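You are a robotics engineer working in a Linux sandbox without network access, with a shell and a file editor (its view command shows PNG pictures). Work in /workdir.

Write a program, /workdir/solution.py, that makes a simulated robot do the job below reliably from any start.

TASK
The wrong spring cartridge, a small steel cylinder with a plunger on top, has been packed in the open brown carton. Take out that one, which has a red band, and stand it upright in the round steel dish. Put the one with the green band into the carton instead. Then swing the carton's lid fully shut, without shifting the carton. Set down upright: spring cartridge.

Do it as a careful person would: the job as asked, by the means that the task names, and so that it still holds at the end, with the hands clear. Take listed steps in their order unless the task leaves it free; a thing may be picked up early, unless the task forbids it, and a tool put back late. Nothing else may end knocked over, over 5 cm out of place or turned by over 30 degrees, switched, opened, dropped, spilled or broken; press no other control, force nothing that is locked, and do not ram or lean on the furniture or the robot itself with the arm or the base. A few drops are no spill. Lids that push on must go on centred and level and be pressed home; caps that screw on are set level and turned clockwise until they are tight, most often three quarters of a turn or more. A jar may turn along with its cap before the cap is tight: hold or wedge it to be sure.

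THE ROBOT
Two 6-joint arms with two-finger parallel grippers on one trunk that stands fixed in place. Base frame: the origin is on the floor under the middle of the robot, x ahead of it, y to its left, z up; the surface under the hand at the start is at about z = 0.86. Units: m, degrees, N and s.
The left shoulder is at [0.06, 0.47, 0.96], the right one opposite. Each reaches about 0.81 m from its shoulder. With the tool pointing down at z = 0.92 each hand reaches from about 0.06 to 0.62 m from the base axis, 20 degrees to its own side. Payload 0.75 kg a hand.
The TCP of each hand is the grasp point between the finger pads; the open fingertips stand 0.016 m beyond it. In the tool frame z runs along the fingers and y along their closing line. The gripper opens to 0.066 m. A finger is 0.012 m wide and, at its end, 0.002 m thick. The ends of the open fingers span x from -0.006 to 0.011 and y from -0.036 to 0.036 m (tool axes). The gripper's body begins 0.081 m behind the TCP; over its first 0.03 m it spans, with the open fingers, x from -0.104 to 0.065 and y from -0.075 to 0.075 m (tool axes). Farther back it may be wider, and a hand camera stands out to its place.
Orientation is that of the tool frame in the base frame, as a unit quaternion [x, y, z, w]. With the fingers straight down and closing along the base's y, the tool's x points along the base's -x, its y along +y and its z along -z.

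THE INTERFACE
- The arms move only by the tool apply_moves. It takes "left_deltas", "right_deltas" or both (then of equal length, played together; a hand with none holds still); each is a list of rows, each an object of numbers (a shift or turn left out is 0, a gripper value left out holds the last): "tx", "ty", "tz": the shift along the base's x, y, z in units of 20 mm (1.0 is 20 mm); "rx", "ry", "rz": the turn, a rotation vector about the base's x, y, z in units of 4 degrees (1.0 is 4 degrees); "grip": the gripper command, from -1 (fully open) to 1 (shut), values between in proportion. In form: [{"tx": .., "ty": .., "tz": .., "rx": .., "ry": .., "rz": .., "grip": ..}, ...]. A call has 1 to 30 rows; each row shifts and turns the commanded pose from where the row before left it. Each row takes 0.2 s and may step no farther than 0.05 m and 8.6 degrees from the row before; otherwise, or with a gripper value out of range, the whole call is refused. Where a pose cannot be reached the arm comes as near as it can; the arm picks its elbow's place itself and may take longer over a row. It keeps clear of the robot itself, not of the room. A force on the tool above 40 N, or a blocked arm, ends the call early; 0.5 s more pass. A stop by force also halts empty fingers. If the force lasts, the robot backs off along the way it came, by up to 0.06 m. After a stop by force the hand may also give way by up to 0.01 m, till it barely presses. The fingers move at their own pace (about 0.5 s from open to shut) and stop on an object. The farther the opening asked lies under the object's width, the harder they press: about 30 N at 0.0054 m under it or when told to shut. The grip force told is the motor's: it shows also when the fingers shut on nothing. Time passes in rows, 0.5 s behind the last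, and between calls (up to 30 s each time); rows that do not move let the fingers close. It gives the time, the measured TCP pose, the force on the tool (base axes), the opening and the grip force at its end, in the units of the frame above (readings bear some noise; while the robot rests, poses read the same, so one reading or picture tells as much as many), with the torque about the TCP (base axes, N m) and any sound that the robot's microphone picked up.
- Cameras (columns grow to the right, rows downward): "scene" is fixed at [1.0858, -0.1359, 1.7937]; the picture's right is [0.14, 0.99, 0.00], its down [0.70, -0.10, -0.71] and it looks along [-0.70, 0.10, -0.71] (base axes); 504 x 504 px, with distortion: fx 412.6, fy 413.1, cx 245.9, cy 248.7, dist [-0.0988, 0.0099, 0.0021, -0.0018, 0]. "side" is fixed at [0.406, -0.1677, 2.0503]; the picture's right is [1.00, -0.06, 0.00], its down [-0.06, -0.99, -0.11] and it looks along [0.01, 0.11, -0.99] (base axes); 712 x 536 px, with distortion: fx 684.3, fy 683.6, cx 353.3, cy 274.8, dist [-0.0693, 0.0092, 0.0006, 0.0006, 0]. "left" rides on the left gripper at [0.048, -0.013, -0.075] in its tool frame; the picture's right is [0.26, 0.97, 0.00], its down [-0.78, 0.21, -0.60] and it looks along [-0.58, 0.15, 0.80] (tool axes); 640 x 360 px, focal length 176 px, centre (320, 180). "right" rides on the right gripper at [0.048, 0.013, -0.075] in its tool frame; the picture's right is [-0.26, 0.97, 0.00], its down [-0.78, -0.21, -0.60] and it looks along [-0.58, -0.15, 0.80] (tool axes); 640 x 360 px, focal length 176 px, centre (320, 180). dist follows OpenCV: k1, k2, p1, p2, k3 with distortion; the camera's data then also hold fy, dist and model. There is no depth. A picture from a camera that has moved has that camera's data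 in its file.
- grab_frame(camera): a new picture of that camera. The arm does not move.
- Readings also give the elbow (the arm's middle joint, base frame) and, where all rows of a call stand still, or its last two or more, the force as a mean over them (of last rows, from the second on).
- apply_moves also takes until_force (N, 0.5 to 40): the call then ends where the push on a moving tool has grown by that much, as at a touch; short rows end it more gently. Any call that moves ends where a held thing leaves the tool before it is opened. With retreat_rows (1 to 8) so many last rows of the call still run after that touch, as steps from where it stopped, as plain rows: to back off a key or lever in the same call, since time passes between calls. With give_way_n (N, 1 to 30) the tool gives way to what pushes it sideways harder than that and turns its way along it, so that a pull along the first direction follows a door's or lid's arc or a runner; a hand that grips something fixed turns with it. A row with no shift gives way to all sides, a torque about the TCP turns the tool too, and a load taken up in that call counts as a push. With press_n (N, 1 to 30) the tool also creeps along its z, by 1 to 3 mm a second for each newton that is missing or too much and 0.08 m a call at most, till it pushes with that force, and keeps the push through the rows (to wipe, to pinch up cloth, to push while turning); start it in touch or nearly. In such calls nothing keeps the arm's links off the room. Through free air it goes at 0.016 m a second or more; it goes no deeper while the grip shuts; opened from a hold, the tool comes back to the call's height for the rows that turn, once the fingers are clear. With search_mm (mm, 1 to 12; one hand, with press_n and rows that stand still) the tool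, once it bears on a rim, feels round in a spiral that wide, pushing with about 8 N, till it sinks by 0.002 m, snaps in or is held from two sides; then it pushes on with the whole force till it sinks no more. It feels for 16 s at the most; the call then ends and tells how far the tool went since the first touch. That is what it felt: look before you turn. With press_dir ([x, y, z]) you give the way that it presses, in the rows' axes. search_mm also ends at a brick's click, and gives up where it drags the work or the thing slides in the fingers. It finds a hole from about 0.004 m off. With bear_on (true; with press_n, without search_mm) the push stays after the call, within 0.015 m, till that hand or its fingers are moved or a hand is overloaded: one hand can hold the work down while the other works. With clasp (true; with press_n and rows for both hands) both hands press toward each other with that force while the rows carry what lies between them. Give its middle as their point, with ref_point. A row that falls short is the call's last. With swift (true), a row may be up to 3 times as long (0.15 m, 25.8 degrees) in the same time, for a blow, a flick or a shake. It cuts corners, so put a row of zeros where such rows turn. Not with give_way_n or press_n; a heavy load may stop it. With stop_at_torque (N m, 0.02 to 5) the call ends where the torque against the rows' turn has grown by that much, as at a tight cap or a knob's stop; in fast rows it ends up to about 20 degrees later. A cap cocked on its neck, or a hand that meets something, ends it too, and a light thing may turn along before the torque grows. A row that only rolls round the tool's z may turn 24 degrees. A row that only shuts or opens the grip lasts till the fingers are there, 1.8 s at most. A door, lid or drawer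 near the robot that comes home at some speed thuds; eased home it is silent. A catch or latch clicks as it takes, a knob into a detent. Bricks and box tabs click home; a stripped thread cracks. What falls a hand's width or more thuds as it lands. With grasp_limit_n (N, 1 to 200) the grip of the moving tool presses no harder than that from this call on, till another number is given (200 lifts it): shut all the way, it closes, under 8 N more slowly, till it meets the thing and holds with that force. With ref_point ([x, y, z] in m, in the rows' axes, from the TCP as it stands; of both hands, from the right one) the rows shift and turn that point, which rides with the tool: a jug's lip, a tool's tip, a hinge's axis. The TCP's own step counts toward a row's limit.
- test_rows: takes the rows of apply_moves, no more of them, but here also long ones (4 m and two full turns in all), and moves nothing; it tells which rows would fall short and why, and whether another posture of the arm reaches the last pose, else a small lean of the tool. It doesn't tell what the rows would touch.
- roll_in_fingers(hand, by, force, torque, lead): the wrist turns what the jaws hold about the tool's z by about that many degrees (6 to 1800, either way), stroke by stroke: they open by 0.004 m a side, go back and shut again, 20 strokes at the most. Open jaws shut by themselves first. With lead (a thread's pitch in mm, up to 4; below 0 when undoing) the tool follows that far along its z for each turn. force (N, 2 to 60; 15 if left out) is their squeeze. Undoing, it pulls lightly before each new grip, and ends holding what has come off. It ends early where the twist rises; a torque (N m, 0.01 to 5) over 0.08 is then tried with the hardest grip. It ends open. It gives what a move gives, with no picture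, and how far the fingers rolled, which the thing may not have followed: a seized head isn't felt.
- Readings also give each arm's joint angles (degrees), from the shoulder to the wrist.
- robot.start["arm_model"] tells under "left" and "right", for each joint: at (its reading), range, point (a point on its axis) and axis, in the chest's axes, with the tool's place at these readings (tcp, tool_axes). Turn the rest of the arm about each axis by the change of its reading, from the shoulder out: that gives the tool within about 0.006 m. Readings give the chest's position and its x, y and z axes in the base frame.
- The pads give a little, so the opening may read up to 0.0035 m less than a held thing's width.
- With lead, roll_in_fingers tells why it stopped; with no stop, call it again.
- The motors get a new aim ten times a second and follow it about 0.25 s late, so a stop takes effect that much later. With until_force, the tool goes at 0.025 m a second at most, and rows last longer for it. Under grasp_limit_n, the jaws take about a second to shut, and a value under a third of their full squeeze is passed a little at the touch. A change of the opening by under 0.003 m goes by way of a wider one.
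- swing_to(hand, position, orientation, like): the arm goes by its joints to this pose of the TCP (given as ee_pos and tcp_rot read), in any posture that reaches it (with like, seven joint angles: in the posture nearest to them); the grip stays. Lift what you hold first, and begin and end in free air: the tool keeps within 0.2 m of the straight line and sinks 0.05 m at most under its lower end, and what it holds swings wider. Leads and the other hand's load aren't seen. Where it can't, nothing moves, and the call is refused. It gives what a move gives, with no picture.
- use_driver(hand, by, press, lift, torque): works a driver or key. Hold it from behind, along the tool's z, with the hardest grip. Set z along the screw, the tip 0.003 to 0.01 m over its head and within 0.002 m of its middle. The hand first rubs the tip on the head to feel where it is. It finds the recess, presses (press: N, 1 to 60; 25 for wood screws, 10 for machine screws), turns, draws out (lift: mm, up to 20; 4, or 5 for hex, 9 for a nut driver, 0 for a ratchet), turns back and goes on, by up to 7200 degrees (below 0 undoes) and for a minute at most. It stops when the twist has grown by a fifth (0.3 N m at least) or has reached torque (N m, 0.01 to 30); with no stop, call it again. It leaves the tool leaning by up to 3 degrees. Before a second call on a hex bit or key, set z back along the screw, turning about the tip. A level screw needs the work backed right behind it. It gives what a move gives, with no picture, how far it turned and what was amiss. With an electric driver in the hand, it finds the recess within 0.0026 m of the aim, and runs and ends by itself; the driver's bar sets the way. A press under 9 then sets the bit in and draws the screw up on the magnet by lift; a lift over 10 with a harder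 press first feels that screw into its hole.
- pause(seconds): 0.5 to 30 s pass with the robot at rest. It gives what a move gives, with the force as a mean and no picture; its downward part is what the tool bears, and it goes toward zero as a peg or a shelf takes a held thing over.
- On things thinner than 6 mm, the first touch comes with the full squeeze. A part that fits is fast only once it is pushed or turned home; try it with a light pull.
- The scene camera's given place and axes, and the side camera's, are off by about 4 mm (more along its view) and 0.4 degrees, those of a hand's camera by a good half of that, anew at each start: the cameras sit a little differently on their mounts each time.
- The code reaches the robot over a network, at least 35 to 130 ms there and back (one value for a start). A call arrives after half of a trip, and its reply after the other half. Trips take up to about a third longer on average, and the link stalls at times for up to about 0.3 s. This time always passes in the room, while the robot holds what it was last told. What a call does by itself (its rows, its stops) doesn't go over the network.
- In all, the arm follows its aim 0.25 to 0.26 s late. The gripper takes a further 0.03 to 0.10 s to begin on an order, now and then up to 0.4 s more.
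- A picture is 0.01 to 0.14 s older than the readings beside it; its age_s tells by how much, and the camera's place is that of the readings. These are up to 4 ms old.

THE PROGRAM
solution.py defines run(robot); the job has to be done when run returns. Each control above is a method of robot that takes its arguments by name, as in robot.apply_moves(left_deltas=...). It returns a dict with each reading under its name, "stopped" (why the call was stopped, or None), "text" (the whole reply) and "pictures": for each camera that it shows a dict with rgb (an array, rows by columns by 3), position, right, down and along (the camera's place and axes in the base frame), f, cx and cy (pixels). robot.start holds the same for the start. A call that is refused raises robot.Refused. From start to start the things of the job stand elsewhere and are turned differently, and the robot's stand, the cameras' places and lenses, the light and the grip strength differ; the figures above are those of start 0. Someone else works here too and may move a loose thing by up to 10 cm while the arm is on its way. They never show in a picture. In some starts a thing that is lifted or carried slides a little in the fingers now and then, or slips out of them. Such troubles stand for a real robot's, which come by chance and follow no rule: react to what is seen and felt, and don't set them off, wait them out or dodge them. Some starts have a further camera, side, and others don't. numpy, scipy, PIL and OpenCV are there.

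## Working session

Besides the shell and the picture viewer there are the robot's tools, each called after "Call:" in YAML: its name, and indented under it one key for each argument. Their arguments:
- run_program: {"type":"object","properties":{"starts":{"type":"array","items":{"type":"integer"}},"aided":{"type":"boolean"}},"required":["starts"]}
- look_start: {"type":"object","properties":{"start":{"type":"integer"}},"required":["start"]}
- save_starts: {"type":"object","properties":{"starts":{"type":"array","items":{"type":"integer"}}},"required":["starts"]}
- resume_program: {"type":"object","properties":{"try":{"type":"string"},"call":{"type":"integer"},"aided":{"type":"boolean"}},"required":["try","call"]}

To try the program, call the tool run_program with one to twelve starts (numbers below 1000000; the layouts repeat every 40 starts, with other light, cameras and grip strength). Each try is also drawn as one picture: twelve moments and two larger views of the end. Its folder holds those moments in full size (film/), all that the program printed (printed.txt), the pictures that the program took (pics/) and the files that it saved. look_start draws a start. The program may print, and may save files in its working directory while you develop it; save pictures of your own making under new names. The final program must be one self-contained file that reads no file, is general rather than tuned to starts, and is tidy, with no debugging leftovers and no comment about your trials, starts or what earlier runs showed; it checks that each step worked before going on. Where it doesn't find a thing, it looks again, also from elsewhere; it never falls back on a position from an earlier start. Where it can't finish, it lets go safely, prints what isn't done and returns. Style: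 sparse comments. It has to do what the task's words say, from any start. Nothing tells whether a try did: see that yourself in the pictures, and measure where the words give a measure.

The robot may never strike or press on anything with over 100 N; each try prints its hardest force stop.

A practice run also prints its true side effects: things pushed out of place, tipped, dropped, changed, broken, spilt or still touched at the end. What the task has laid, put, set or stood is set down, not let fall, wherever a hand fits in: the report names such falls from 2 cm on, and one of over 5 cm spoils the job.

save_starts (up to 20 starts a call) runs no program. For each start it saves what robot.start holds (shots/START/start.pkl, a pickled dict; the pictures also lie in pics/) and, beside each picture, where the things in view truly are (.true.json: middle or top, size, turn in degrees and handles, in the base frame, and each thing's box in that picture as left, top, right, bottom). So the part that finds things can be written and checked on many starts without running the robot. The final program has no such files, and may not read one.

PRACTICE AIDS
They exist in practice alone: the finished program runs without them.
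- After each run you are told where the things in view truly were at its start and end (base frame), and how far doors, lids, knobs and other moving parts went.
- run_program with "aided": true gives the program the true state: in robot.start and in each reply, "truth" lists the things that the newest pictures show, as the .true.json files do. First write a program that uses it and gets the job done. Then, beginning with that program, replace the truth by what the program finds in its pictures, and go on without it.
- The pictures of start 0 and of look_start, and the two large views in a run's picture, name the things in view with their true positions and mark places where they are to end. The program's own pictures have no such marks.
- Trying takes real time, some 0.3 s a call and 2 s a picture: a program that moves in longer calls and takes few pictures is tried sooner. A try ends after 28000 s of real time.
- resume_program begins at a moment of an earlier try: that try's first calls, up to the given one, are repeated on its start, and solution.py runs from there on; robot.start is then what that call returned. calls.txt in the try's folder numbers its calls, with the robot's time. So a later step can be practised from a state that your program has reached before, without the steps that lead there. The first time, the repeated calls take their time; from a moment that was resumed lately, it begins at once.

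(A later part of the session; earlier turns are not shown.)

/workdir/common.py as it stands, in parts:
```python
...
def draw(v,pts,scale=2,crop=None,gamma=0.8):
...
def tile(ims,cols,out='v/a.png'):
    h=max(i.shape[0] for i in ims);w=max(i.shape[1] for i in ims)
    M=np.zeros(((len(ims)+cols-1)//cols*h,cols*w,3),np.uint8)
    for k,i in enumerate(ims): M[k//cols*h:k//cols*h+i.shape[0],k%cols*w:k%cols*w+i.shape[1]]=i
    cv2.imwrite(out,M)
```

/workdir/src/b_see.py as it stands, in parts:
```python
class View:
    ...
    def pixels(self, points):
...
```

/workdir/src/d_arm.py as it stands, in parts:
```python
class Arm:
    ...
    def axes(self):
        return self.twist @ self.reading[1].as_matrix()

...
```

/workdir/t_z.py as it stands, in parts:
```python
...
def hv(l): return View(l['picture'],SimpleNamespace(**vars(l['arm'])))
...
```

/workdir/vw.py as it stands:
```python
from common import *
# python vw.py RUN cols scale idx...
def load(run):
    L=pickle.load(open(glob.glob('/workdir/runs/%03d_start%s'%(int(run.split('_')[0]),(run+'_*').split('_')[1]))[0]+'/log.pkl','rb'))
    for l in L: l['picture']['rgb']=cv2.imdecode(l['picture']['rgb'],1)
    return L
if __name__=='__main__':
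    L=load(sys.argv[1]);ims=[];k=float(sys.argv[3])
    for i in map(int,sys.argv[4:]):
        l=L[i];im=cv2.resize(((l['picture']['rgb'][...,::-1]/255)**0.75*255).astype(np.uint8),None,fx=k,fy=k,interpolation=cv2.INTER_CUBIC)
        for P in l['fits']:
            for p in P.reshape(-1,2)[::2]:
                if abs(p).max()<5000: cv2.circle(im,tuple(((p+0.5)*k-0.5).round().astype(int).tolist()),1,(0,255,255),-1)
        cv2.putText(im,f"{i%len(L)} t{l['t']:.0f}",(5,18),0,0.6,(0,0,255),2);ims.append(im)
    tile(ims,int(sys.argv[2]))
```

Call:
run_program:
  starts: [3,12,10,5,1,9,8,20]
  aided: true

```text
start 3: the program ran to its end; ended at 302 s after 190 calls; force stops 0; side effects: none; picture: runs/014_start3/film.png
truly, at the start (base frame, m): spring cartridge middle [0.5, -0.049, 0.876], turned -90.0 degrees; dish top [0.471, -0.35, 0.874], turned -154.0 degrees; spring cartridge middle [0.285, -0.15, 0.873], turned 137.0 degrees; parts carton middle [0.5, -0.05, 0.916], turned 0.0 degrees; carton lid middle [0.5, 0.061, 1.054], turned to 110.1 degrees (shut 0.0, open 175.0); steel parts dish middle [0.471, -0.35, 0.881], turned -154.0 degrees; tare key middle [0.57, 0.446, 0.888], slid to -0.0 (shut 0.0, open 0.002); sample key middle [0.57, 0.42, 0.888], slid to -0.0 (shut 0.0, open 0.002); tester power switch middle [0.578, 0.62, 0.895], turned to -35.0 degrees (shut -35.0, open 35.0); cartridge plunger middle [0.285, -0.15, 0.892], slid to -0.0 (shut 0.0, open 0.009); gauge spindle middle [0.639, 0.285, 0.998], slid to -0.0 (shut 0.0, open 0.03); lifting lever middle [0.629, 0.221, 1.044], turned to 0.0 degrees (shut 0.0, open 30.0); carton tuck flap middle [0.5, 0.077, 1.128], turned to -4.0 degrees (shut -4.0, open 35.0)
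truly, at the end (base frame, m): spring cartridge middle [0.47, -0.344, 0.887], turned -88.0 degrees; dish top [0.471, -0.35, 0.874], turned -154.0 degrees; spring cartridge middle [0.493, -0.071, 0.876], turned -8.0 degrees; parts carton middle [0.5, -0.05, 0.916], turned 0.0 degrees; carton lid middle [0.5, -0.051, 0.972], turned to -0.0 degrees (shut 0.0, open 175.0); cartridge plunger middle [0.47, -0.344, 0.906], slid to -0.0 (shut 0.0, open 0.009); steel parts dish middle [0.471, -0.35, 0.881], turned -154.0 degrees; tare key middle [0.57, 0.446, 0.888], slid to -0.0 (shut 0.0, open 0.002); sample key middle [0.57, 0.42, 0.888], slid to -0.0 (shut 0.0, open 0.002); tester power switch middle [0.578, 0.62, 0.895], turned to -35.0 degrees (shut -35.0, open 35.0); gauge spindle middle [0.639, 0.285, 0.998], slid to -0.0 (shut 0.0, open 0.03); lifting lever middle [0.629, 0.221, 1.044], turned to 0.0 degrees (shut 0.0, open 30.0); carton tuck flap middle [0.5, -0.126, 0.962], turned to -0.6 degrees (shut -4.0, open 35.0); counting scale middle [0.66, 0.47, 0.886], turned -90.0 degrees
truly, parts that move: carton lid turns from 0 (shut) to 175 (open) degrees: 110.1 at the start, -0 to 110.3 on the way, -0 at the end; tare key slides from 0 (shut) to 2 (open) mm: -0 at the start, -0 to -0 on the way, -0 at the end; sample key slides from 0 (shut) to 2 (open) mm: -0 at the start, -0 to -0 on the way, -0 at the end; tester power switch turns from -35 (shut) to 35 (open) degrees: -35 at the start, -35 to -35 on the way, -35 at the end; cartridge plunger slides from 0 (shut) to 9 (open) mm: -0 at the start, -0 to 2.2 on the way, -0 at the end; gauge spindle slides from 0 (shut) to 30 (open) mm: -0 at the start, -0 to -0 on the way, -0 at the end; lifting lever turns from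 0 (shut) to 30 (open) degrees: 0 at the start, 0 to 0 on the way, 0 at the end; carton tuck flap turns from -4 (shut) to 35 (open) degrees: -4 at the start, -4 to 1 on the way, -0.6 at the end
Trying again: the cartridge is out of sight.
Done.

start 12: the program ran to its end; ended at 251 s after 153 calls; force stops 0; side effects: none; picture: runs/014_start12/film.png
truly, at the start (base frame, m): spring cartridge middle [0.45, -0.049, 0.876], turned -90.0 degrees; dish top [0.478, -0.277, 0.874], turned -179.0 degrees; spring cartridge middle [0.308, -0.336, 0.873], turned 56.0 degrees; parts carton middle [0.45, -0.05, 0.916], turned 0.0 degrees; carton lid middle [0.45, 0.061, 1.054], turned to 110.1 degrees (shut 0.0, open 175.0); cartridge plunger middle [0.308, -0.336, 0.892], slid to -0.0 (shut 0.0, open 0.009); tare key middle [0.52, 0.446, 0.888], slid to -0.0 (shut 0.0, open 0.002); sample key middle [0.52, 0.42, 0.888], slid to -0.0 (shut 0.0, open 0.002); gauge spindle middle [0.589, 0.285, 0.998], slid to -0.0 (shut 0.0, open 0.03); tester power switch middle [0.528, 0.62, 0.895], turned to -35.0 degrees (shut -35.0, open 35.0); steel parts dish middle [0.478, -0.277, 0.881], turned -179.0 degrees; lifting lever middle [0.579, 0.221, 1.044], turned to 0.0 degrees (shut 0.0, open 30.0); counting scale middle [0.61, 0.47, 0.886], turned -90.0 degrees; carton tuck flap middle [0.45, 0.077, 1.128], turned to -4.0 degrees (shut -4.0, open 35.0); bagged timing belt middle [0.62, -0.43, 0.865], turned 16.0 degrees; height gauge middle [0.615, 0.285, 0.967], turned -90.0 degrees
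truly, at the end (base frame, m): spring cartridge middle [0.479, -0.277, 0.887], turned -92.0 degrees; dish top [0.478, -0.277, 0.874], turned -179.0 degrees; spring cartridge middle [0.447, -0.067, 0.876], turned -62.0 degrees; parts carton middle [0.45, -0.05, 0.916], turned 0.0 degrees; carton lid middle [0.45, -0.051, 0.972], turned to -0.0 degrees (shut 0.0, open 175.0); tare key middle [0.52, 0.446, 0.888], slid to -0.0 (shut 0.0, open 0.002); sample key middle [0.52, 0.42, 0.888], slid to -0.0 (shut 0.0, open 0.002); cartridge plunger middle [0.479, -0.277, 0.906], slid to -0.0 (shut 0.0, open 0.009); gauge spindle middle [0.589, 0.285, 0.998], slid to -0.0 (shut 0.0, open 0.03); tester power switch middle [0.528, 0.62, 0.895], turned to -35.0 degrees (shut -35.0, open 35.0); steel parts dish middle [0.478, -0.277, 0.881], turned -179.0 degrees; lifting lever middle [0.579, 0.221, 1.044], turned to 0.0 degrees (shut 0.0, open 30.0); counting scale middle [0.61, 0.47, 0.886], turned -90.0 degrees; carton tuck flap middle [0.45, -0.126, 0.962], turned to -0.6 degrees (shut -4.0, open 35.0); bagged timing belt middle [0.62, -0.43, 0.865], turned 16.0 degrees; height gauge middle [0.615, 0.285, 0.967], turned -90.0 degrees
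truly, parts that move: carton lid turns from 0 (shut) to 175 (open) degrees: 110.1 at the start, -0 to 110.2 on the way, -0 at the end; cartridge plunger slides from 0 (shut) to 9 (open) mm: -0 at the start, -0 to -0 on the way, -0 at the end; tare key slides from 0 (shut) to 2 (open) mm: -0 at the start, -0 to -0 on the way, -0 at the end; sample key slides from 0 (shut) to 2 (open) mm: -0 at the start, -0 to -0 on the way, -0 at the end; gauge spindle slides from 0 (shut) to 30 (open) mm: -0 at the start, -0 to -0 on the way, -0 at the end; tester power switch turns from -35 (shut) to 35 (open) degrees: -35 at the start, -35 to -35 on the way, -35 at the end; lifting lever turns from 0 (shut) to 30 (open) degrees: 0 at the start, 0 to 0 on the way, 0 at the end; carton tuck flap turns from -4 (shut) to 35 (open) degrees: -4 at the start, -4 to 0.6 on the way, -0.6 at the end
Done.

start 10: the program ran to its end; ended at 366 s after 272 calls; force stops 0; side effects: none; picture: runs/014_start10/film.png
truly, at the start (base frame, m): spring cartridge middle [0.5, -0.099, 0.876], turned -90.0 degrees; dish top [0.504, -0.416, 0.874], turned 23.0 degrees; spring cartridge middle [0.474, -0.287, 0.873], turned 151.0 degrees; parts carton middle [0.5, -0.1, 0.916], turned 0.0 degrees; carton lid middle [0.5, 0.011, 1.054], turned to 110.1 degrees (shut 0.0, open 175.0); steel parts dish middle [0.504, -0.416, 0.881], turned 23.0 degrees; cartridge plunger middle [0.474, -0.287, 0.892], slid to -0.0 (shut 0.0, open 0.009); tare key middle [0.57, 0.396, 0.888], slid to -0.0 (shut 0.0, open 0.002); sample key middle [0.57, 0.37, 0.888], slid to -0.0 (shut 0.0, open 0.002); tester power switch middle [0.578, 0.57, 0.895], turned to -35.0 degrees (shut -35.0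, open 35.0); gauge spindle middle [0.639, 0.235, 0.998], slid to -0.0 (shut 0.0, open 0.03)
truly, at the end (base frame, m): spring cartridge middle [0.311, -0.223, 0.873], turned -105.0 degrees; dish top [0.504, -0.416, 0.874], turned 23.0 degrees; spring cartridge middle [0.474, -0.287, 0.873], turned 151.0 degrees; parts carton middle [0.492, -0.097, 0.916], turned -3.0 degrees; carton lid middle [0.499, 0.028, 1.047], turned to 120.2 degrees (shut 0.0, open 175.0); steel parts dish middle [0.504, -0.416, 0.881], turned 23.0 degrees; cartridge plunger middle [0.311, -0.223, 0.892], slid to -0.0 (shut 0.0, open 0.009); cartridge plunger middle [0.474, -0.287, 0.892], slid to -0.0 (shut 0.0, open 0.009); tare key middle [0.57, 0.396, 0.888], slid to -0.0 (shut 0.0, open 0.002); sample key middle [0.57, 0.37, 0.888], slid to -0.0 (shut 0.0, open 0.002); tester power switch middle [0.578, 0.57, 0.895], turned to -35.0 degrees (shut -35.0, open 35.0); gauge spindle middle [0.639, 0.235, 0.998], slid to -0.0 (shut 0.0, open 0.03)
truly, parts that move: carton lid turns from 0 (shut) to 175 (open) degrees: 110.1 at the start, 110.1 to 120.2 on the way, 120.2 at the end; cartridge plunger slides from 0 (shut) to 9 (open) mm: -0 at the start, -0 to 4.3 on the way, -0 at the end; tare key slides from 0 (shut) to 2 (open) mm: -0 at the start, -0 to -0 on the way, -0 at the end; sample key slides from 0 (shut) to 2 (open) mm: -0 at the start, -0 to -0 on the way, -0 at the end; tester power switch turns from -35 (shut) to 35 (open) degrees: -35 at the start, -35 to -35 on the way, -35 at the end; gauge spindle slides from 0 (shut) to 30 (open) mm: -0 at the start, -0 to -0 on the way, -0 at the end; carton tuck flap turns from -4 (shut) to 35 (open) degrees: -4 at the start,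 -4 to -4 on the way, -4 at the end; lifting lever turns from 0 (shut) to 30 (open) degrees: 0 at the start, 0 to 0 on the way, 0 at the end
Trying again: the cartridge is out of sight.
Trying again: the fingers missed the cartridge.
Trying again: the fingers missed the cartridge.
Trying again: the hand is held up.
Trying again: the dish is not where it was.
Trying again: the dish is not where it was.
Trying again: the dish is not where it was.
Trying again: the dish is not where it was.
Trying again: the dish is not where it was.
Trying again: the dish is not where it was.
Trying again: the dish is not where it was.
Trying again: the dish is not where it was.
Trying again: the dish is not where it was.
Trying again: the dish is not where it was.
Not done: stand the red cartridge in the dish; stand the green cartridge in the carton; check that the red one still stands in the dish; shut the lid.

start 5: the program ran to its end; ended at 286 s after 103 calls; force stops 0; side effects: none; picture: runs/014_start5/film.png
truly, at the start (base frame, m): spring cartridge middle [0.55, 0.051, 0.876], turned -90.0 degrees; dish top [0.553, -0.142, 0.874], turned -77.0 degrees; spring cartridge middle [0.357, -0.235, 0.873], turned -18.0 degrees; parts carton middle [0.55, 0.05, 0.916], turned 0.0 degrees; carton lid middle [0.55, 0.161, 1.054], turned to 110.1 degrees (shut 0.0, open 175.0); cartridge plunger middle [0.357, -0.235, 0.892], slid to -0.0 (shut 0.0, open 0.009); carton tuck flap middle [0.55, 0.177, 1.128], turned to -4.0 degrees (shut -4.0, open 35.0); lifting lever middle [0.679, 0.321, 1.044], turned to 0.0 degrees (shut 0.0, open 30.0); gauge zero key middle [0.679, 0.385, 0.985], slid to -0.0 (shut 0.0, open 0.002); gauge spindle middle [0.689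, 0.385, 0.998], slid to -0.0 (shut 0.0, open 0.03)
truly, at the end (base frame, m): spring cartridge middle [0.55, 0.051, 0.876], turned -90.0 degrees; dish top [0.553, -0.142, 0.874], turned -77.0 degrees; spring cartridge middle [0.357, -0.235, 0.873], turned -18.0 degrees; parts carton middle [0.55, 0.05, 0.916], turned 0.0 degrees; carton lid middle [0.55, 0.161, 1.054], turned to 110.1 degrees (shut 0.0, open 175.0); cartridge plunger middle [0.357, -0.235, 0.892], slid to -0.0 (shut 0.0, open 0.009); carton tuck flap middle [0.55, 0.177, 1.128], turned to -4.0 degrees (shut -4.0, open 35.0); lifting lever middle [0.679, 0.321, 1.044], turned to 0.0 degrees (shut 0.0, open 30.0); gauge zero key middle [0.679, 0.385, 0.985], slid to -0.0 (shut 0.0, open 0.002); gauge spindle middle [0.689, 0.385, 0.998], slid to -0.0 (shut 0.0, open 0.03)
truly, parts that move: carton lid turns from 0 (shut) to 175 (open) degrees: 110.1 at the start, 110.1 to 110.1 on the way, 110.1 at the end; cartridge plunger slides from 0 (shut) to 9 (open) mm: -0 at the start, -0 to -0 on the way, -0 at the end; carton tuck flap turns from -4 (shut) to 35 (open) degrees: -4 at the start, -4 to -4 on the way, -4 at the end; lifting lever turns from 0 (shut) to 30 (open) degrees: 0 at the start, 0 to 0 on the way, 0 at the end; gauge zero key slides from 0 (shut) to 2 (open) mm: -0 at the start, -0 to -0 on the way, -0 at the end; gauge spindle slides from 0 (shut) to 30 (open) mm: -0 at the start, -0 to -0 on the way, -0 at the end
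Trying again: there is no clear way.
Trying again: there is no clear way.
Trying again: there is no clear way.
Trying again: there is no clear way.
Trying again: there is no clear way.
Trying again: there is no clear way.
Trying again: there is no clear way.
Trying again: there is no clear way.
Trying again: there is no clear way.
Trying again: there is no clear way.
Trying again: there is no clear way.
Trying again: there is no clear way.
Trying again: there is no clear way.
Trying again: there is no clear way.
Not done: stand the red cartridge in the dish; stand the green cartridge in the carton; check that the red one still stands in the dish; shut the lid.

start 1: the program ran to its end; ended at 243 s after 147 calls; force stops 0; side effects: none; picture: runs/014_start1/film.png
truly, at the start (base frame, m): spring cartridge middle [0.45, 0.051, 0.876], turned -90.0 degrees; dish top [0.47, -0.15, 0.874], turned -90.0 degrees; spring cartridge middle [0.24, -0.209, 0.873], turned 157.0 degrees; parts carton middle [0.45, 0.05, 0.916], turned 0.0 degrees; carton lid middle [0.45, 0.161, 1.054], turned to 110.1 degrees (shut 0.0, open 175.0); carton tuck flap middle [0.45, 0.177, 1.128], turned to -4.0 degrees (shut -4.0, open 35.0); lifting lever middle [0.579, 0.321, 1.044], turned to 0.0 degrees (shut 0.0, open 30.0); gauge zero key middle [0.579, 0.385, 0.985], slid to -0.0 (shut 0.0, open 0.002); gauge spindle middle [0.589, 0.385, 0.998], slid to -0.0 (shut 0.0, open 0.03); cartridge plunger middle [0.24, -0.209, 0.892], slid to -0.0 (shut 0.0, open 0.009); height gauge middle [0.615, 0.385, 0.967], turned -90.0 degrees; counting scale middle [0.61, 0.57, 0.886], turned -90.0 degrees; tester power switch middle [0.528, 0.72, 0.895], turned to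 -35.0 degrees (shut -35.0, open 35.0); bagged timing belt middle [0.627, -0.458, 0.865], turned 6.0 degrees
truly, at the end (base frame, m): spring cartridge middle [0.476, -0.147, 0.887], turned -86.0 degrees; dish top [0.47, -0.15, 0.874], turned -90.0 degrees; spring cartridge middle [0.452, 0.079, 0.876], turned 162.0 degrees; parts carton middle [0.45, 0.05, 0.916], turned 0.0 degrees; carton lid middle [0.45, 0.049, 0.972], turned to -0.0 degrees (shut 0.0, open 175.0); lifting lever middle [0.579, 0.321, 1.044], turned to 0.0 degrees (shut 0.0, open 30.0); gauge zero key middle [0.579, 0.385, 0.985], slid to -0.0 (shut 0.0, open 0.002); gauge spindle middle [0.589, 0.385, 0.998], slid to -0.0 (shut 0.0, open 0.03); height gauge middle [0.615, 0.385, 0.967], turned -90.0 degrees; counting scale middle [0.61, 0.57, 0.886], turned -90.0 degrees; tester power switch middle [0.528, 0.72, 0.895], turned to -35.0 degrees (shut -35.0, open 35.0); bagged timing belt middle [0.627, -0.458, 0.865], turned 6.0 degrees; cartridge plunger middle [0.476, -0.147, 0.906], slid to -0.0 (shut 0.0, open 0.009)
truly, parts that move: carton lid turns from 0 (shut) to 175 (open) degrees: 110.1 at the start, -0 to 110.2 on the way, -0 at the end; carton tuck flap turns from -4 (shut) to 35 (open) degrees: -4 at the start, -4 to -0.2 on the way, -0.6 at the end; lifting lever turns from 0 (shut) to 30 (open) degrees: 0 at the start, 0 to 0 on the way, 0 at the end; gauge zero key slides from 0 (shut) to 2 (open) mm: -0 at the start, -0 to -0 on the way, -0 at the end; gauge spindle slides from 0 (shut) to 30 (open) mm: -0 at the start, -0 to -0 on the way, -0 at the end; cartridge plunger slides from 0 (shut) to 9 (open) mm: -0 at the start, -0 to 0.7 on the way, -0 at the end; tester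 power switch turns from -35 (shut) to 35 (open) degrees: -35 at the start, -35 to -35 on the way, -35 at the end; bagged adjusting bolt top turns from 0 (shut) to 70 (open) degrees: 0.3 at the start, 0.3 to 0.3 on the way, 0.3 at the end
Done.

start 9: the program ran to its end; ended at 226 s after 144 calls; force stops 0; side effects: none; picture: runs/014_start9/film.png
truly, at the start (base frame, m): spring cartridge middle [0.5, 0.001, 0.876], turned -90.0 degrees; dish top [0.493, -0.283, 0.874], turned -67.0 degrees; spring cartridge middle [0.344, -0.227, 0.873], turned 22.0 degrees; parts carton middle [0.5, 0.0, 0.916], turned 0.0 degrees; carton lid middle [0.5, 0.111, 1.054], turned to 110.1 degrees (shut 0.0, open 175.0); cartridge plunger middle [0.344, -0.227, 0.892], slid to -0.0 (shut 0.0, open 0.009); tare key middle [0.57, 0.496, 0.888], slid to -0.0 (shut 0.0, open 0.002); steel parts dish middle [0.493, -0.283, 0.881], turned -67.0 degrees; gauge zero key middle [0.629, 0.335, 0.985], slid to -0.0 (shut 0.0, open 0.002); carton tuck flap middle [0.5, 0.127, 1.128], turned to -4.0 degrees (shut -4.0, open 35.0); gauge spindle middle [0.639, 0.335, 0.998], slid to -0.0 (shut 0.0, open 0.03); lifting lever middle [0.629, 0.271, 1.044], turned to 0.0 degrees (shut 0.0, open 30.0); tester power switch middle [0.578, 0.67, 0.895], turned to -35.0 degrees (shut -35.0, open 35.0)
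truly, at the end (base frame, m): spring cartridge middle [0.494, -0.282, 0.887], turned -86.0 degrees; dish top [0.493, -0.283, 0.874], turned -67.0 degrees; spring cartridge middle [0.503, 0.023, 0.876], turned 44.0 degrees; parts carton middle [0.5, 0.0, 0.916], turned 0.0 degrees; carton lid middle [0.5, -0.001, 0.972], turned to -0.0 degrees (shut 0.0, open 175.0); cartridge plunger middle [0.494, -0.282, 0.906], slid to -0.0 (shut 0.0, open 0.009); tare key middle [0.57, 0.496, 0.888], slid to -0.0 (shut 0.0, open 0.002); steel parts dish middle [0.493, -0.283, 0.881], turned -67.0 degrees; gauge zero key middle [0.629, 0.335, 0.985], slid to -0.0 (shut 0.0, open 0.002); gauge spindle middle [0.639, 0.335, 0.998], slid to -0.0 (shut 0.0, open 0.03); lifting lever middle [0.629, 0.271, 1.044], turned to 0.0 degrees (shut 0.0, open 30.0); tester power switch middle [0.578, 0.67, 0.895], turned to -35.0 degrees (shut -35.0, open 35.0)
truly, parts that move: carton lid turns from 0 (shut) to 175 (open) degrees: 110.1 at the start, -0 to 110.2 on the way, -0 at the end; cartridge plunger slides from 0 (shut) to 9 (open) mm: -0 at the start, -0 to -0 on the way, -0 at the end; tare key slides from 0 (shut) to 2 (open) mm: -0 at the start, -0 to -0 on the way, -0 at the end; gauge zero key slides from 0 (shut) to 2 (open) mm: -0 at the start, -0 to -0 on the way, -0 at the end; carton tuck flap turns from -4 (shut) to 35 (open) degrees: -4 at the start, -4 to 0.9 on the way, -0.6 at the end; gauge spindle slides from 0 (shut) to 30 (open) mm: -0 at the start, -0 to -0 on the way, -0 at the end; lifting lever turns from 0 (shut) to 30 (open) degrees: 0 at the start, 0 to 0 on the way, 0 at the end; tester power switch turns from -35 (shut) to 35 (open) degrees: -35 at the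 start, -35 to -35 on the way, -35 at the end
Done.

start 8: the program ran to its end; ended at 415 s after 233 calls; force stops 0; side effects: none; picture: runs/014_start8/film.png
truly, at the start (base frame, m): spring cartridge middle [0.5, -0.049, 0.876], turned -90.0 degrees; dish top [0.435, -0.354, 0.874], turned 170.0 degrees; spring cartridge middle [0.416, -0.164, 0.873], turned -157.0 degrees; parts carton middle [0.5, -0.05, 0.916], turned 0.0 degrees; carton lid middle [0.5, 0.061, 1.054], turned to 110.1 degrees (shut 0.0, open 175.0); steel parts dish middle [0.435, -0.354, 0.881], turned 170.0 degrees; tare key middle [0.57, 0.446, 0.888], slid to -0.0 (shut 0.0, open 0.002); sample key middle [0.57, 0.42, 0.888], slid to -0.0 (shut 0.0, open 0.002); tester power switch middle [0.578, 0.62, 0.895], turned to -35.0 degrees (shut -35.0, open 35.0); gauge spindle middle [0.639, 0.285, 0.998], slid to -0.0 (shut 0.0, open 0.03); cartridge plunger middle [0.416, -0.164, 0.892], slid to -0.0 (shut 0.0, open 0.009); lifting lever middle [0.629, 0.221, 1.044], turned to 0.0 degrees (shut 0.0, open 30.0); carton tuck flap middle [0.5, 0.077, 1.128], turned to -4.0 degrees (shut -4.0, open 35.0)
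truly, at the end (base frame, m): spring cartridge middle [0.434, -0.353, 0.887], turned -93.0 degrees; dish top [0.435, -0.354, 0.874], turned 171.0 degrees; spring cartridge middle [0.502, -0.037, 0.876], turned 174.0 degrees; parts carton middle [0.499, -0.051, 0.916], turned 0.0 degrees; carton lid middle [0.499, -0.052, 0.972], turned to -0.0 degrees (shut 0.0, open 175.0); cartridge plunger middle [0.434, -0.353, 0.906], slid to -0.0 (shut 0.0, open 0.009); steel parts dish middle [0.435, -0.354, 0.881], turned 171.0 degrees; tare key middle [0.57, 0.446, 0.888], slid to -0.0 (shut 0.0, open 0.002); sample key middle [0.57, 0.42, 0.888], slid to -0.0 (shut 0.0, open 0.002); tester power switch middle [0.578, 0.62, 0.895], turned to -35.0 degrees (shut -35.0, open 35.0); gauge spindle middle [0.639, 0.285, 0.998], slid to -0.0 (shut 0.0, open 0.03); lifting lever middle [0.629, 0.221, 1.044], turned to 0.0 degrees (shut 0.0, open 30.0); carton tuck flap middle [0.499, -0.127, 0.962], turned to -0.6 degrees (shut -4.0, open 35.0); counting scale middle [0.66, 0.47, 0.886], turned -90.0 degrees
truly, parts that move: carton lid turns from 0 (shut) to 175 (open) degrees: 110.1 at the start, -0 to 110.2 on the way, -0 at the end; tare key slides from 0 (shut) to 2 (open) mm: -0 at the start, -0 to -0 on the way, -0 at the end; sample key slides from 0 (shut) to 2 (open) mm: -0 at the start, -0 to -0 on the way, -0 at the end; tester power switch turns from -35 (shut) to 35 (open) degrees: -35 at the start, -35 to -35 on the way, -35 at the end; gauge spindle slides from 0 (shut) to 30 (open) mm: -0 at the start, -0 to -0 on the way, -0 at the end; cartridge plunger slides from 0 (shut) to 9 (open) mm: -0 at the start, -0 to -0 on the way, -0 at the end; lifting lever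 turns from 0 (shut) to 30 (open) degrees: 0 at the start, 0 to 0 on the way, 0 at the end; carton tuck flap turns from -4 (shut) to 35 (open) degrees: -4 at the start, -4 to 0.5 on the way, -0.6 at the end
Done.

start 20: the program ran to its end; ended at 341 s after 202 calls; force stops 0; side effects: none; picture: runs/014_start20/film.png
truly, at the start (base frame, m): spring cartridge middle [0.45, -0.049, 0.876], turned -90.0 degrees; dish top [0.395, -0.351, 0.874], turned 162.0 degrees; spring cartridge middle [0.232, -0.312, 0.873], turned -59.0 degrees; parts carton middle [0.45, -0.05, 0.916], turned 0.0 degrees; carton lid middle [0.45, 0.061, 1.054], turned to 110.1 degrees (shut 0.0, open 175.0); cartridge plunger middle [0.232, -0.312, 0.892], slid to -0.0 (shut 0.0, open 0.009); steel parts dish middle [0.395, -0.351, 0.881], turned 162.0 degrees; tare key middle [0.52, 0.446, 0.888], slid to -0.0 (shut 0.0, open 0.002); sample key middle [0.52, 0.42, 0.888], slid to -0.0 (shut 0.0, open 0.002); gauge spindle middle [0.589, 0.285, 0.998], slid to -0.0 (shut 0.0, open 0.03); tester power switch middle [0.528, 0.62, 0.895], turned to -35.0 degrees (shut -35.0, open 35.0); lifting lever middle [0.579, 0.221, 1.044], turned to 0.0 degrees (shut 0.0, open 30.0); counting scale middle [0.61, 0.47, 0.886], turned -90.0 degrees; carton tuck flap middle [0.45, 0.077, 1.128], turned to -4.0 degrees (shut -4.0, open 35.0); bagged timing belt middle [0.62, -0.43, 0.865], turned 16.0 degrees; height gauge middle [0.615, 0.285, 0.967], turned -90.0 degrees
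truly, at the end (base frame, m): spring cartridge middle [0.396, -0.35, 0.887], turned -85.0 degrees; dish top [0.395, -0.351, 0.874], turned 162.0 degrees; spring cartridge middle [0.447, -0.052, 0.876], turned 143.0 degrees; parts carton middle [0.45, -0.05, 0.916], turned 0.0 degrees; carton lid middle [0.45, -0.051, 0.972], turned to -0.0 degrees (shut 0.0, open 175.0); cartridge plunger middle [0.396, -0.35, 0.906], slid to -0.0 (shut 0.0, open 0.009); steel parts dish middle [0.395, -0.351, 0.881], turned 162.0 degrees; tare key middle [0.52, 0.446, 0.888], slid to -0.0 (shut 0.0, open 0.002); sample key middle [0.52, 0.42, 0.888], slid to -0.0 (shut 0.0, open 0.002); tester power switch middle [0.528, 0.62, 0.895], turned to -35.0 degrees (shut -35.0, open 35.0); gauge spindle middle [0.589, 0.285, 0.998], slid to -0.0 (shut 0.0, open 0.03); lifting lever middle [0.579, 0.221, 1.044], turned to 0.0 degrees (shut 0.0, open 30.0); counting scale middle [0.61, 0.47, 0.886], turned -90.0 degrees; carton tuck flap middle [0.45, -0.126, 0.962], turned to -0.6 degrees (shut -4.0, open 35.0); bagged timing belt middle [0.62, -0.43, 0.865], turned 16.0 degrees; height gauge middle [0.615, 0.285, 0.967], turned -90.0 degrees
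truly, parts that move: carton lid turns from 0 (shut) to 175 (open) degrees: 110.1 at the start, -0 to 110.2 on the way, -0 at the end; cartridge plunger slides from 0 (shut) to 9 (open) mm: -0 at the start, -0 to -0 on the way, -0 at the end; tare key slides from 0 (shut) to 2 (open) mm: -0 at the start, -0 to -0 on the way, -0 at the end; sample key slides from 0 (shut) to 2 (open) mm: -0 at the start, -0 to -0 on the way, -0 at the end; gauge spindle slides from 0 (shut) to 30 (open) mm: -0 at the start, -0 to -0 on the way, -0 at the end; tester power switch turns from -35 (shut) to 35 (open) degrees: -35 at the start, -35 to -35 on the way, -35 at the end; lifting lever turns from 0 (shut) to 30 (open) degrees: 0 at the start, 0 to 0 on the way, 0 at the end; carton tuck flap turns from -4 (shut) to 35 (open) degrees: -4 at the start, -4 to 0.8 on the way, -0.6 at the end
Done.
```

```bash
cd /workdir; for s in 3 12 10 5 1 9 8 20; do python br.py 14_$s | cut -c1-900; done; python br.py 14_10 38 125 | grep -v 'route\|way'
```

```text
014_start3 choose 'r' 'body' 'dish' 12 17:pick 34:<the cartridge is out of sight.> choose 'r' 'head' 'dish' 8 54:pick gap0.013 90:put dish touch -4 load ([11, 1, 30], 28) choose 'r' 'body' 'carton' 10 151:pick gap0.0214 167:put carton touch -2 load ([-2, 0, 15], 2) 244:swing_lid lidseen 4 3.8 278:press_lid touch -5 load None lidseen 0 -0.0 302:<Done.> 302 DONE 190 {[([470, -344, 887], 0), ([493, -71, 876], 0)], [471, -350], [500, -50, 0.0], -0.0}
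014_start12 choose 'r' 'body' 'dish' 15 18:pick gap0.0211 52:put dish touch -3 load ([0, 0, 14], 4) choose 'r' 'body' 'carton' 16 115:pick gap0.021 129:put carton touch 1 load ([-2, 0, 20], 3) 197:swing_lid lidseen 4 3.8 228:press_lid touch 1 load None lidseen 0 -0.0 250:<Done.> 250 DONE 153 {[([479, -277, 887], 0), ([447, -67, 876], 0)], [478, -277], [450, -50, 0.0], -0.0}
014_start10 choose 'r' 'body' 'dish' 16 16:pick 32:<the cartridge is out of sight.> choose 'r' 'head' 'dish' -2 46:pick 77:<the fingers missed the cartridge.> choose 'r' 'head' 'dish' -3 98:pick 134:<the fingers missed the cartridge.> choose 'r' 'head' 'dish' -5 159:pick 189:off13 189:<the hand is held up.> choose 'r' 'head' 'dish' -6 227:pick gap0.0125 270:put dish 293:<the dish is not where it was.> 293:put dish 300:<the dish is not where it was.> 300:put dish 303:<the dish is not where it was.> 303:put dish 309:<the dish is not where it was.> 309:put dish 313:<the dish is not where it was.> 313:put dish 317:<the dish is not where it was.> 317:put dish 321:<the dish is not where it was.> 321:put dish 326:<the dish is not where it was.> 326:put dish 332:<the dish is not where it was.> 332:put dish 336:<the dish is not where it was.> 336:put stand touch -6 load ([15, -1, 35], 37) 366:<No
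014_start5 choose 'l' 'body' 'stand' -3 19:pick 30:<there is no clear way.> choose 'l' 'body' 'stand' -3 38:pick 49:<there is no clear way.> choose 'l' 'body' 'stand' -3 57:pick 68:<there is no clear way.> choose 'l' 'body' 'stand' -2 75:pick 87:<there is no clear way.> choose 'l' 'body' 'stand' -2 94:pick 106:<there is no clear way.> choose 'l' 'body' 'stand' -2 113:pick 125:<there is no clear way.> choose 'l' 'body' 'stand' -3 132:pick 145:<there is no clear way.> choose 'l' 'body' 'stand' -2 152:pick 165:<there is no clear way.> choose 'l' 'body' 'stand' -1 173:pick 185:<there is no clear way.> choose 'l' 'body' 'stand' -1 193:pick 205:<there is no clear way.> choose 'l' 'body' 'stand' -1 213:pick 225:<there is no clear way.> choose 'l' 'body' 'stand' -2 232:pick 245:<there is no clear way.> choose 'l' 'body' 'stand' -2 254:pick 267:<there is no clear way.> choose 'l' 'body' 'stand' -
014_start1 choose 'r' 'head' 'dish' 9 19:pick gap0.013 42:put dish touch 1 load ([10, 2, 31], 21) choose 'r' 'body' 'carton' 6 101:pick gap0.0213 116:put carton touch 0 load ([0, 0, 14], 23) 193:swing_lid lidseen 4 3.8 222:press_lid touch 2 load None lidseen 0 -0.0 243:<Done.> 243 DONE 147 {[([476, -147, 887], 0), ([452, 79, 876], 0)], [470, -150], [450, 50, 0.0], -0.0}
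014_start9 choose 'r' 'body' 'dish' 7 17:pick gap0.0223 38:put dish 64:off9 touch 0 load ([2, 0, 13], 17) choose 'r' 'head' 'carton' 10 91:pick gap0.0126 107:put carton touch 4 load ([6, -1, 31], 21) 173:swing_lid lidseen 3 3.8 204:press_lid touch 2 load None lidseen 0 -0.0 226:<Done.> 226 DONE 144 {[([494, -282, 887], 0), ([503, 23, 876], 0)], [493, -283], [500, 0, 0.0], -0.0}
014_start8 choose 'r' 'body' 'dish' 12 16:pick gap0.0222 39:put dish touch -2 load ([0, 0, 18], 4) choose 'r' 'body' 'carton' 9 140:pick gap0.0211 164:put carton touch 3 load ([0, -1, 13], 18) 357:swing_lid lidseen 3 3.8 387:press_lid touch 8 load None lidseen 0 -0.0 415:<Done.> 415 DONE 233 {[([434, -353, 887], 0), ([502, -37, 876], 0)], [435, -354], [499, -51, 0.0], -0.0}
014_start20 choose 'r' 'body' 'dish' 17 106:pick gap0.0215 139:put dish touch -3 load ([-1, -2, 13], 4) choose 'r' 'body' 'carton' 16 203:pick gap0.0215 217:put carton touch -3 load ([-2, -2, 15], 1) 288:swing_lid lidseen 4 3.8 317:press_lid touch -2 load None lidseen 0 -0.0 340:<Done.> 340 DONE 202 {[([396, -350, 887], 0), ([447, -52, 876], 0)], [395, -351], [450, -50, 0.0], -0.0}
  40.6 #8 call 24 scene {[([436, -38, 876], 0), ([474, -287, 873], 0)], [504, -416], [500, -100, 0.0], 110.1}
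  40.6 #9 call 25 side {[([436, -38, 876], 0), ([474, -287, 873], 0)], [504, -416], [500, -100, 0.0], 110.1}
  40.6 carton [ 497 -103] [ -0.4 110. ] 0.74
  40.6 dish [ 500 -420] 0.74
  46.7 #10 call 27 right {[([436, -38, 876], 0), ([474, -287, 873], 0)], [504, -416], [500, -100, 0.0], 110.1}
  46.7    at [ 435 -157 1025] want [ 436 -154 1029][40 32  0] dz 2 E [-1.3 -1.8  2.1] gap 0.0459
  46.7    hand [-6  9  7] [-2.  -1.3 -2.2] 0.68
  46.7    spots [[431, -56]]
  46.7    cart [527 -85 913] moved [26 14 34] axis [ 5. 56. -8.] fit 0.19 red -0.0
  46.7    cart [441 -50 884] moved [10  6  5] axis [-2. -3. 57.] fit 0.6 red 0.23
  46.7 found red [443 -47 880] [ 0.  0. 10.] 0.6
  46.7    grasp right 0.0 -10 [444 -52 892][-95 -13  -8]
  46.7    grasp left 0.0 -1165 [435 -45 890][-12  48   0]
  46.7    grasp right 0.018 -2 [445 -54 908][107  44   1]
  46.7    grasp left 0.018 -1172 [435 -48 908][ 7 48  0]
  46.7    grasp right 0.0 -10 [445 -55 890][108  48   1]
  46.7    grasp left 0.0 -22 [435 -45 890][-12  48   0]
  46.7    grasp right 0.018 -9 [445 -54 908][107  44   1]
  46.7    grasp left 0.018 -20 [435 -48 908][ 7 48  0]
  46.7    grasp right 0.018 -2 [445 -54 908][107  44   1]
  46.7 choose ('r', 'head', 'dish', np.int64(-2))
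  46.7 BEGIN pick
  53.9 grip 0.046 0.0459 [ 436 -155 1033]
  53.9    grasp right 0.018 -2 [445 -54 908][107  44   1]
  58.3 #11 call 31 right {[([436, -38, 876], 0), ([474, -287, 873], 0)], [504, -416], [500, -100, 0.0], 110.1}
  58.3    at [ 448  -77 1027] want [ 449  -79 1028][112  38   7] dz 9 E [-3.3 -3.  -0.2] gap 0.0459
  58.3    hand [  6  -1 -12] [0.6 2.7 2.6] 0.75
  58.3    cart [435 -50 880] moved [-8 -3  0] axis [ 4. -0. 57.] fit 0.7 red 0.41
  58.3    grasp right 0.018 1 [438 -54 909][94 31 13]
  64.5 #12 call 36 right {[([436, -38, 876], 0), ([474, -287, 873], 0)], [504, -416], [500, -100, 0.0], 110.1}
  64.5    at [439 -69 993] want [439 -69 999][89 31 15] dz -4 E [-2.7 -0.4  2.5] gap 0.0459
  64.5    hand [ -2 -10   3] [ 2.  -1.8 -0.2] 0.69
  64.5    cart [437 -42 879] moved [2 7 0] axis [ 1.  2. 57.] fit 0.59 red 0.32
  68.8 #13 call 40 right {[([436, -38, 876], 0), ([474, -287, 873], 0)], [504, -416], [500, -100, 0.0], 110.1}
  68.8    at [443 -61 955] want [441 -62 954][89 31 15] dz 0 E [-0.7 -2.3  2.3] gap 0.0459
  68.8    hand [-6  3 -2] [-0.8 -1.1 -1.2] 0.79
  68.8    cart [441 -46 882] moved [ 4 -4  3] axis [-0. -3. 57.] fit 0.63 red 0.34
  74.0 #14 call 45 right {[([436, -38, 876], 0), ([474, -287, 873], 0)], [504, -416], [500, -100, 0.0], 110.1}
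  74.0    at [444 -48 910] want [444 -49 911][94 31 13] dz -2 E [-1.5 -3.4  1.1] gap 0.0459
  74.0    hand [-1  1 -2] [ 0.1 -0.5 -0.5] 0.86
  74.0    cart [441 -45 879] moved [ 0  0 -1] axis [-1.  1. 57.] fit 0.66 red 0.39
  76.2 grip 0 0.0 [445 -49 907]
  77.5 grip 0.046 0.0462 [446 -49 907]
  77.5 SAY Trying again: the fingers missed the cartridge.
  77.5 BEGIN survey
  91.7 #15 call 58 scene {[([431, -31, 876], 0), ([474, -287, 873], 0)], [504, -416], [500, -98, -1.0], 110.4}
  91.7 #16 call 59 side {[([431, -31, 876], 0), ([474, -287, 873], 0)], [504, -416], [500, -98, -1.0], 110.4}
  91.7 carton [ 497 -101] [ -1. 110.] 0.73
  91.7 dish [ 500 -420] 0.74
  98.0 #17 call 62 right {[([431, -31, 876], 0), ([474, -287, 873], 0)], [504, -416], [500, -98, -1.0], 110.4}
  98.0    at [ 396 -116 1027] want [ 396 -118 1026][58 32  0] dz -5 E [-1.4 -3.9  0.6] gap 0.0462
  98.0    hand [-3 -1  6] [0.9 0.3 1.3] 0.73
  98.0    spots [[442, -29]]
  98.0    cart [435 -34 880] moved [-7 10  1] axis [-3. -2. 57.] fit 0.46 red 0.15
  98.0    cart [436 -32 876] moved [-6 -3 -3] axis [-4.  0. 57.] fit 0.46 red 0.16
  98.0 found red [435 -34 879] [ 0.  0. 10.] 0.46
  98.0    grasp right 0.0 -11 [437 -39 891][-83 -16  -9]
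  98.0    grasp left 0.0 -1164 [426 -34 889][-7 48  5]
  98.0    grasp right 0.018 -3 [437 -39 909][110  32   1]
  98.0    grasp left 0.018 -1171 [426 -33 907][-8 48  3]
  98.0    grasp right 0.0 -12 [438 -41 890][98 44 11]
  98.0    grasp left 0.0 -20 [426 -34 889][-7 48  5]
  98.0    grasp right 0.018 -11 [437 -39 909][110  32   1]
  98.0    grasp left 0.018 -19 [426 -33 907][-8 48  3]
  98.0    grasp right 0.018 -3 [437 -39 909][110  32   1]
  98.0 choose ('r', 'head', 'dish', np.int64(-3))
  98.0 BEGIN pick
 106.1 grip 0.046 0.0462 [ 397 -115 1034]
 106.1    grasp right 0.018 -3 [437 -39 909][110  32   1]
 111.6 #18 call 68 right {[([431, -31, 876], 0), ([474, -287, 873], 0)], [504, -416], [500, -98, -1.0], 110.4}
 111.6    at [ 445  -62 1025] want [ 445  -61 1029][105  29   3] dz 1 E [-0.4 -3.6  1.9] gap 0.0462
 111.6    hand [-3 -1 -2] [ 0.7  0.6 -1.2] 0.7
 111.6    cart [435 -35 881] moved [ 0 -1  2] axis [-1.  1. 57.] fit 0.62 red 0.24
 111.6    grasp right 0.018 -4 [438 -38 909][99 32 11]
 119.0 #19 call 74 right {[([431, -31, 876], 0), ([474, -287, 873], 0)], [504, -416], [500, -98, -1.0], 110.4}
 119.0    at [441 -60 996] want [440 -59 999][94 32 13] dz -1 E [ 0.2 -3.   0.7] gap 0.0462
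 119.0    hand [-1  0 -1] [ 0.3 -0.2 -0.2] 0.76
 119.0    cart [436 -35 883] moved [ 1 -2  4] axis [-1. -2. 57.] fit 0.71 red 0.37
 123.4 #20 call 78 right {[([431, -31, 876], 0), ([474, -287, 873], 0)], [504, -416], [500, -98, -1.0], 110.4}
 123.4    at [440 -58 961] want [441 -59 955][94 32 13] dz -2 E [ 0.5 -3.2  0.4] gap 0.0462
 123.4    hand [0 1 0] [-0.4 -0.   0.2] 0.71
 123.4    cart [436 -37 884] moved [ 0 -4  3] axis [ 2. -6. 57.] fit 0.69 red 0.38
```

```bash
cd /workdir && cat t_z.py | head -12; cat > t_fg.py <<'E'
from t_z import *
ims=[]
for a in sys.argv[1:]:
    run,i=a.split(':');l=load(run)[int(i)];v=hv(l);A=l['arm']
    v.free[:]=1
    tips=np.array([(x,s*(A.gap/2+y),0.016) for x in (-0.004,0.008) for s in (-1,1) for y in (0,)])
    P=tips@A.axes.T+A.position
    c=v.pixels(P).mean(0)
    ims.append(draw(v,[P],4,(c+(0,10),72),0.6))
tile(ims,3)
E
python t_fg.py 14_10:14 14_10:11 13_10:7 14_12:7 14_3:12 14_1:7
```

```text
from vw import *
def hv(l): return View(l['picture'],SimpleNamespace(**vars(l['arm'])))
if __name__=='__main__':
    L=load('11_6');ims=[]
    for i in (8,9):
        v=hv(L[i]);ims.append(draw(v,[],5,(v.pixels(np.array([0.433,-0.319,0.886])),55),1))
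    for i in (10,11):
        v=View(L[i]['picture']);ims.append(draw(v,[],5,(v.pixels(np.array([0.433,-0.319,0.886])),55),1))
    L=load('11_4')
    for i in (47,48):
        v=hv(L[i]);ims.append(draw(v,[],5,(v.pixels(np.array([0.445,-0.222,0.886])),55),1))
    tile(ims,3)
```

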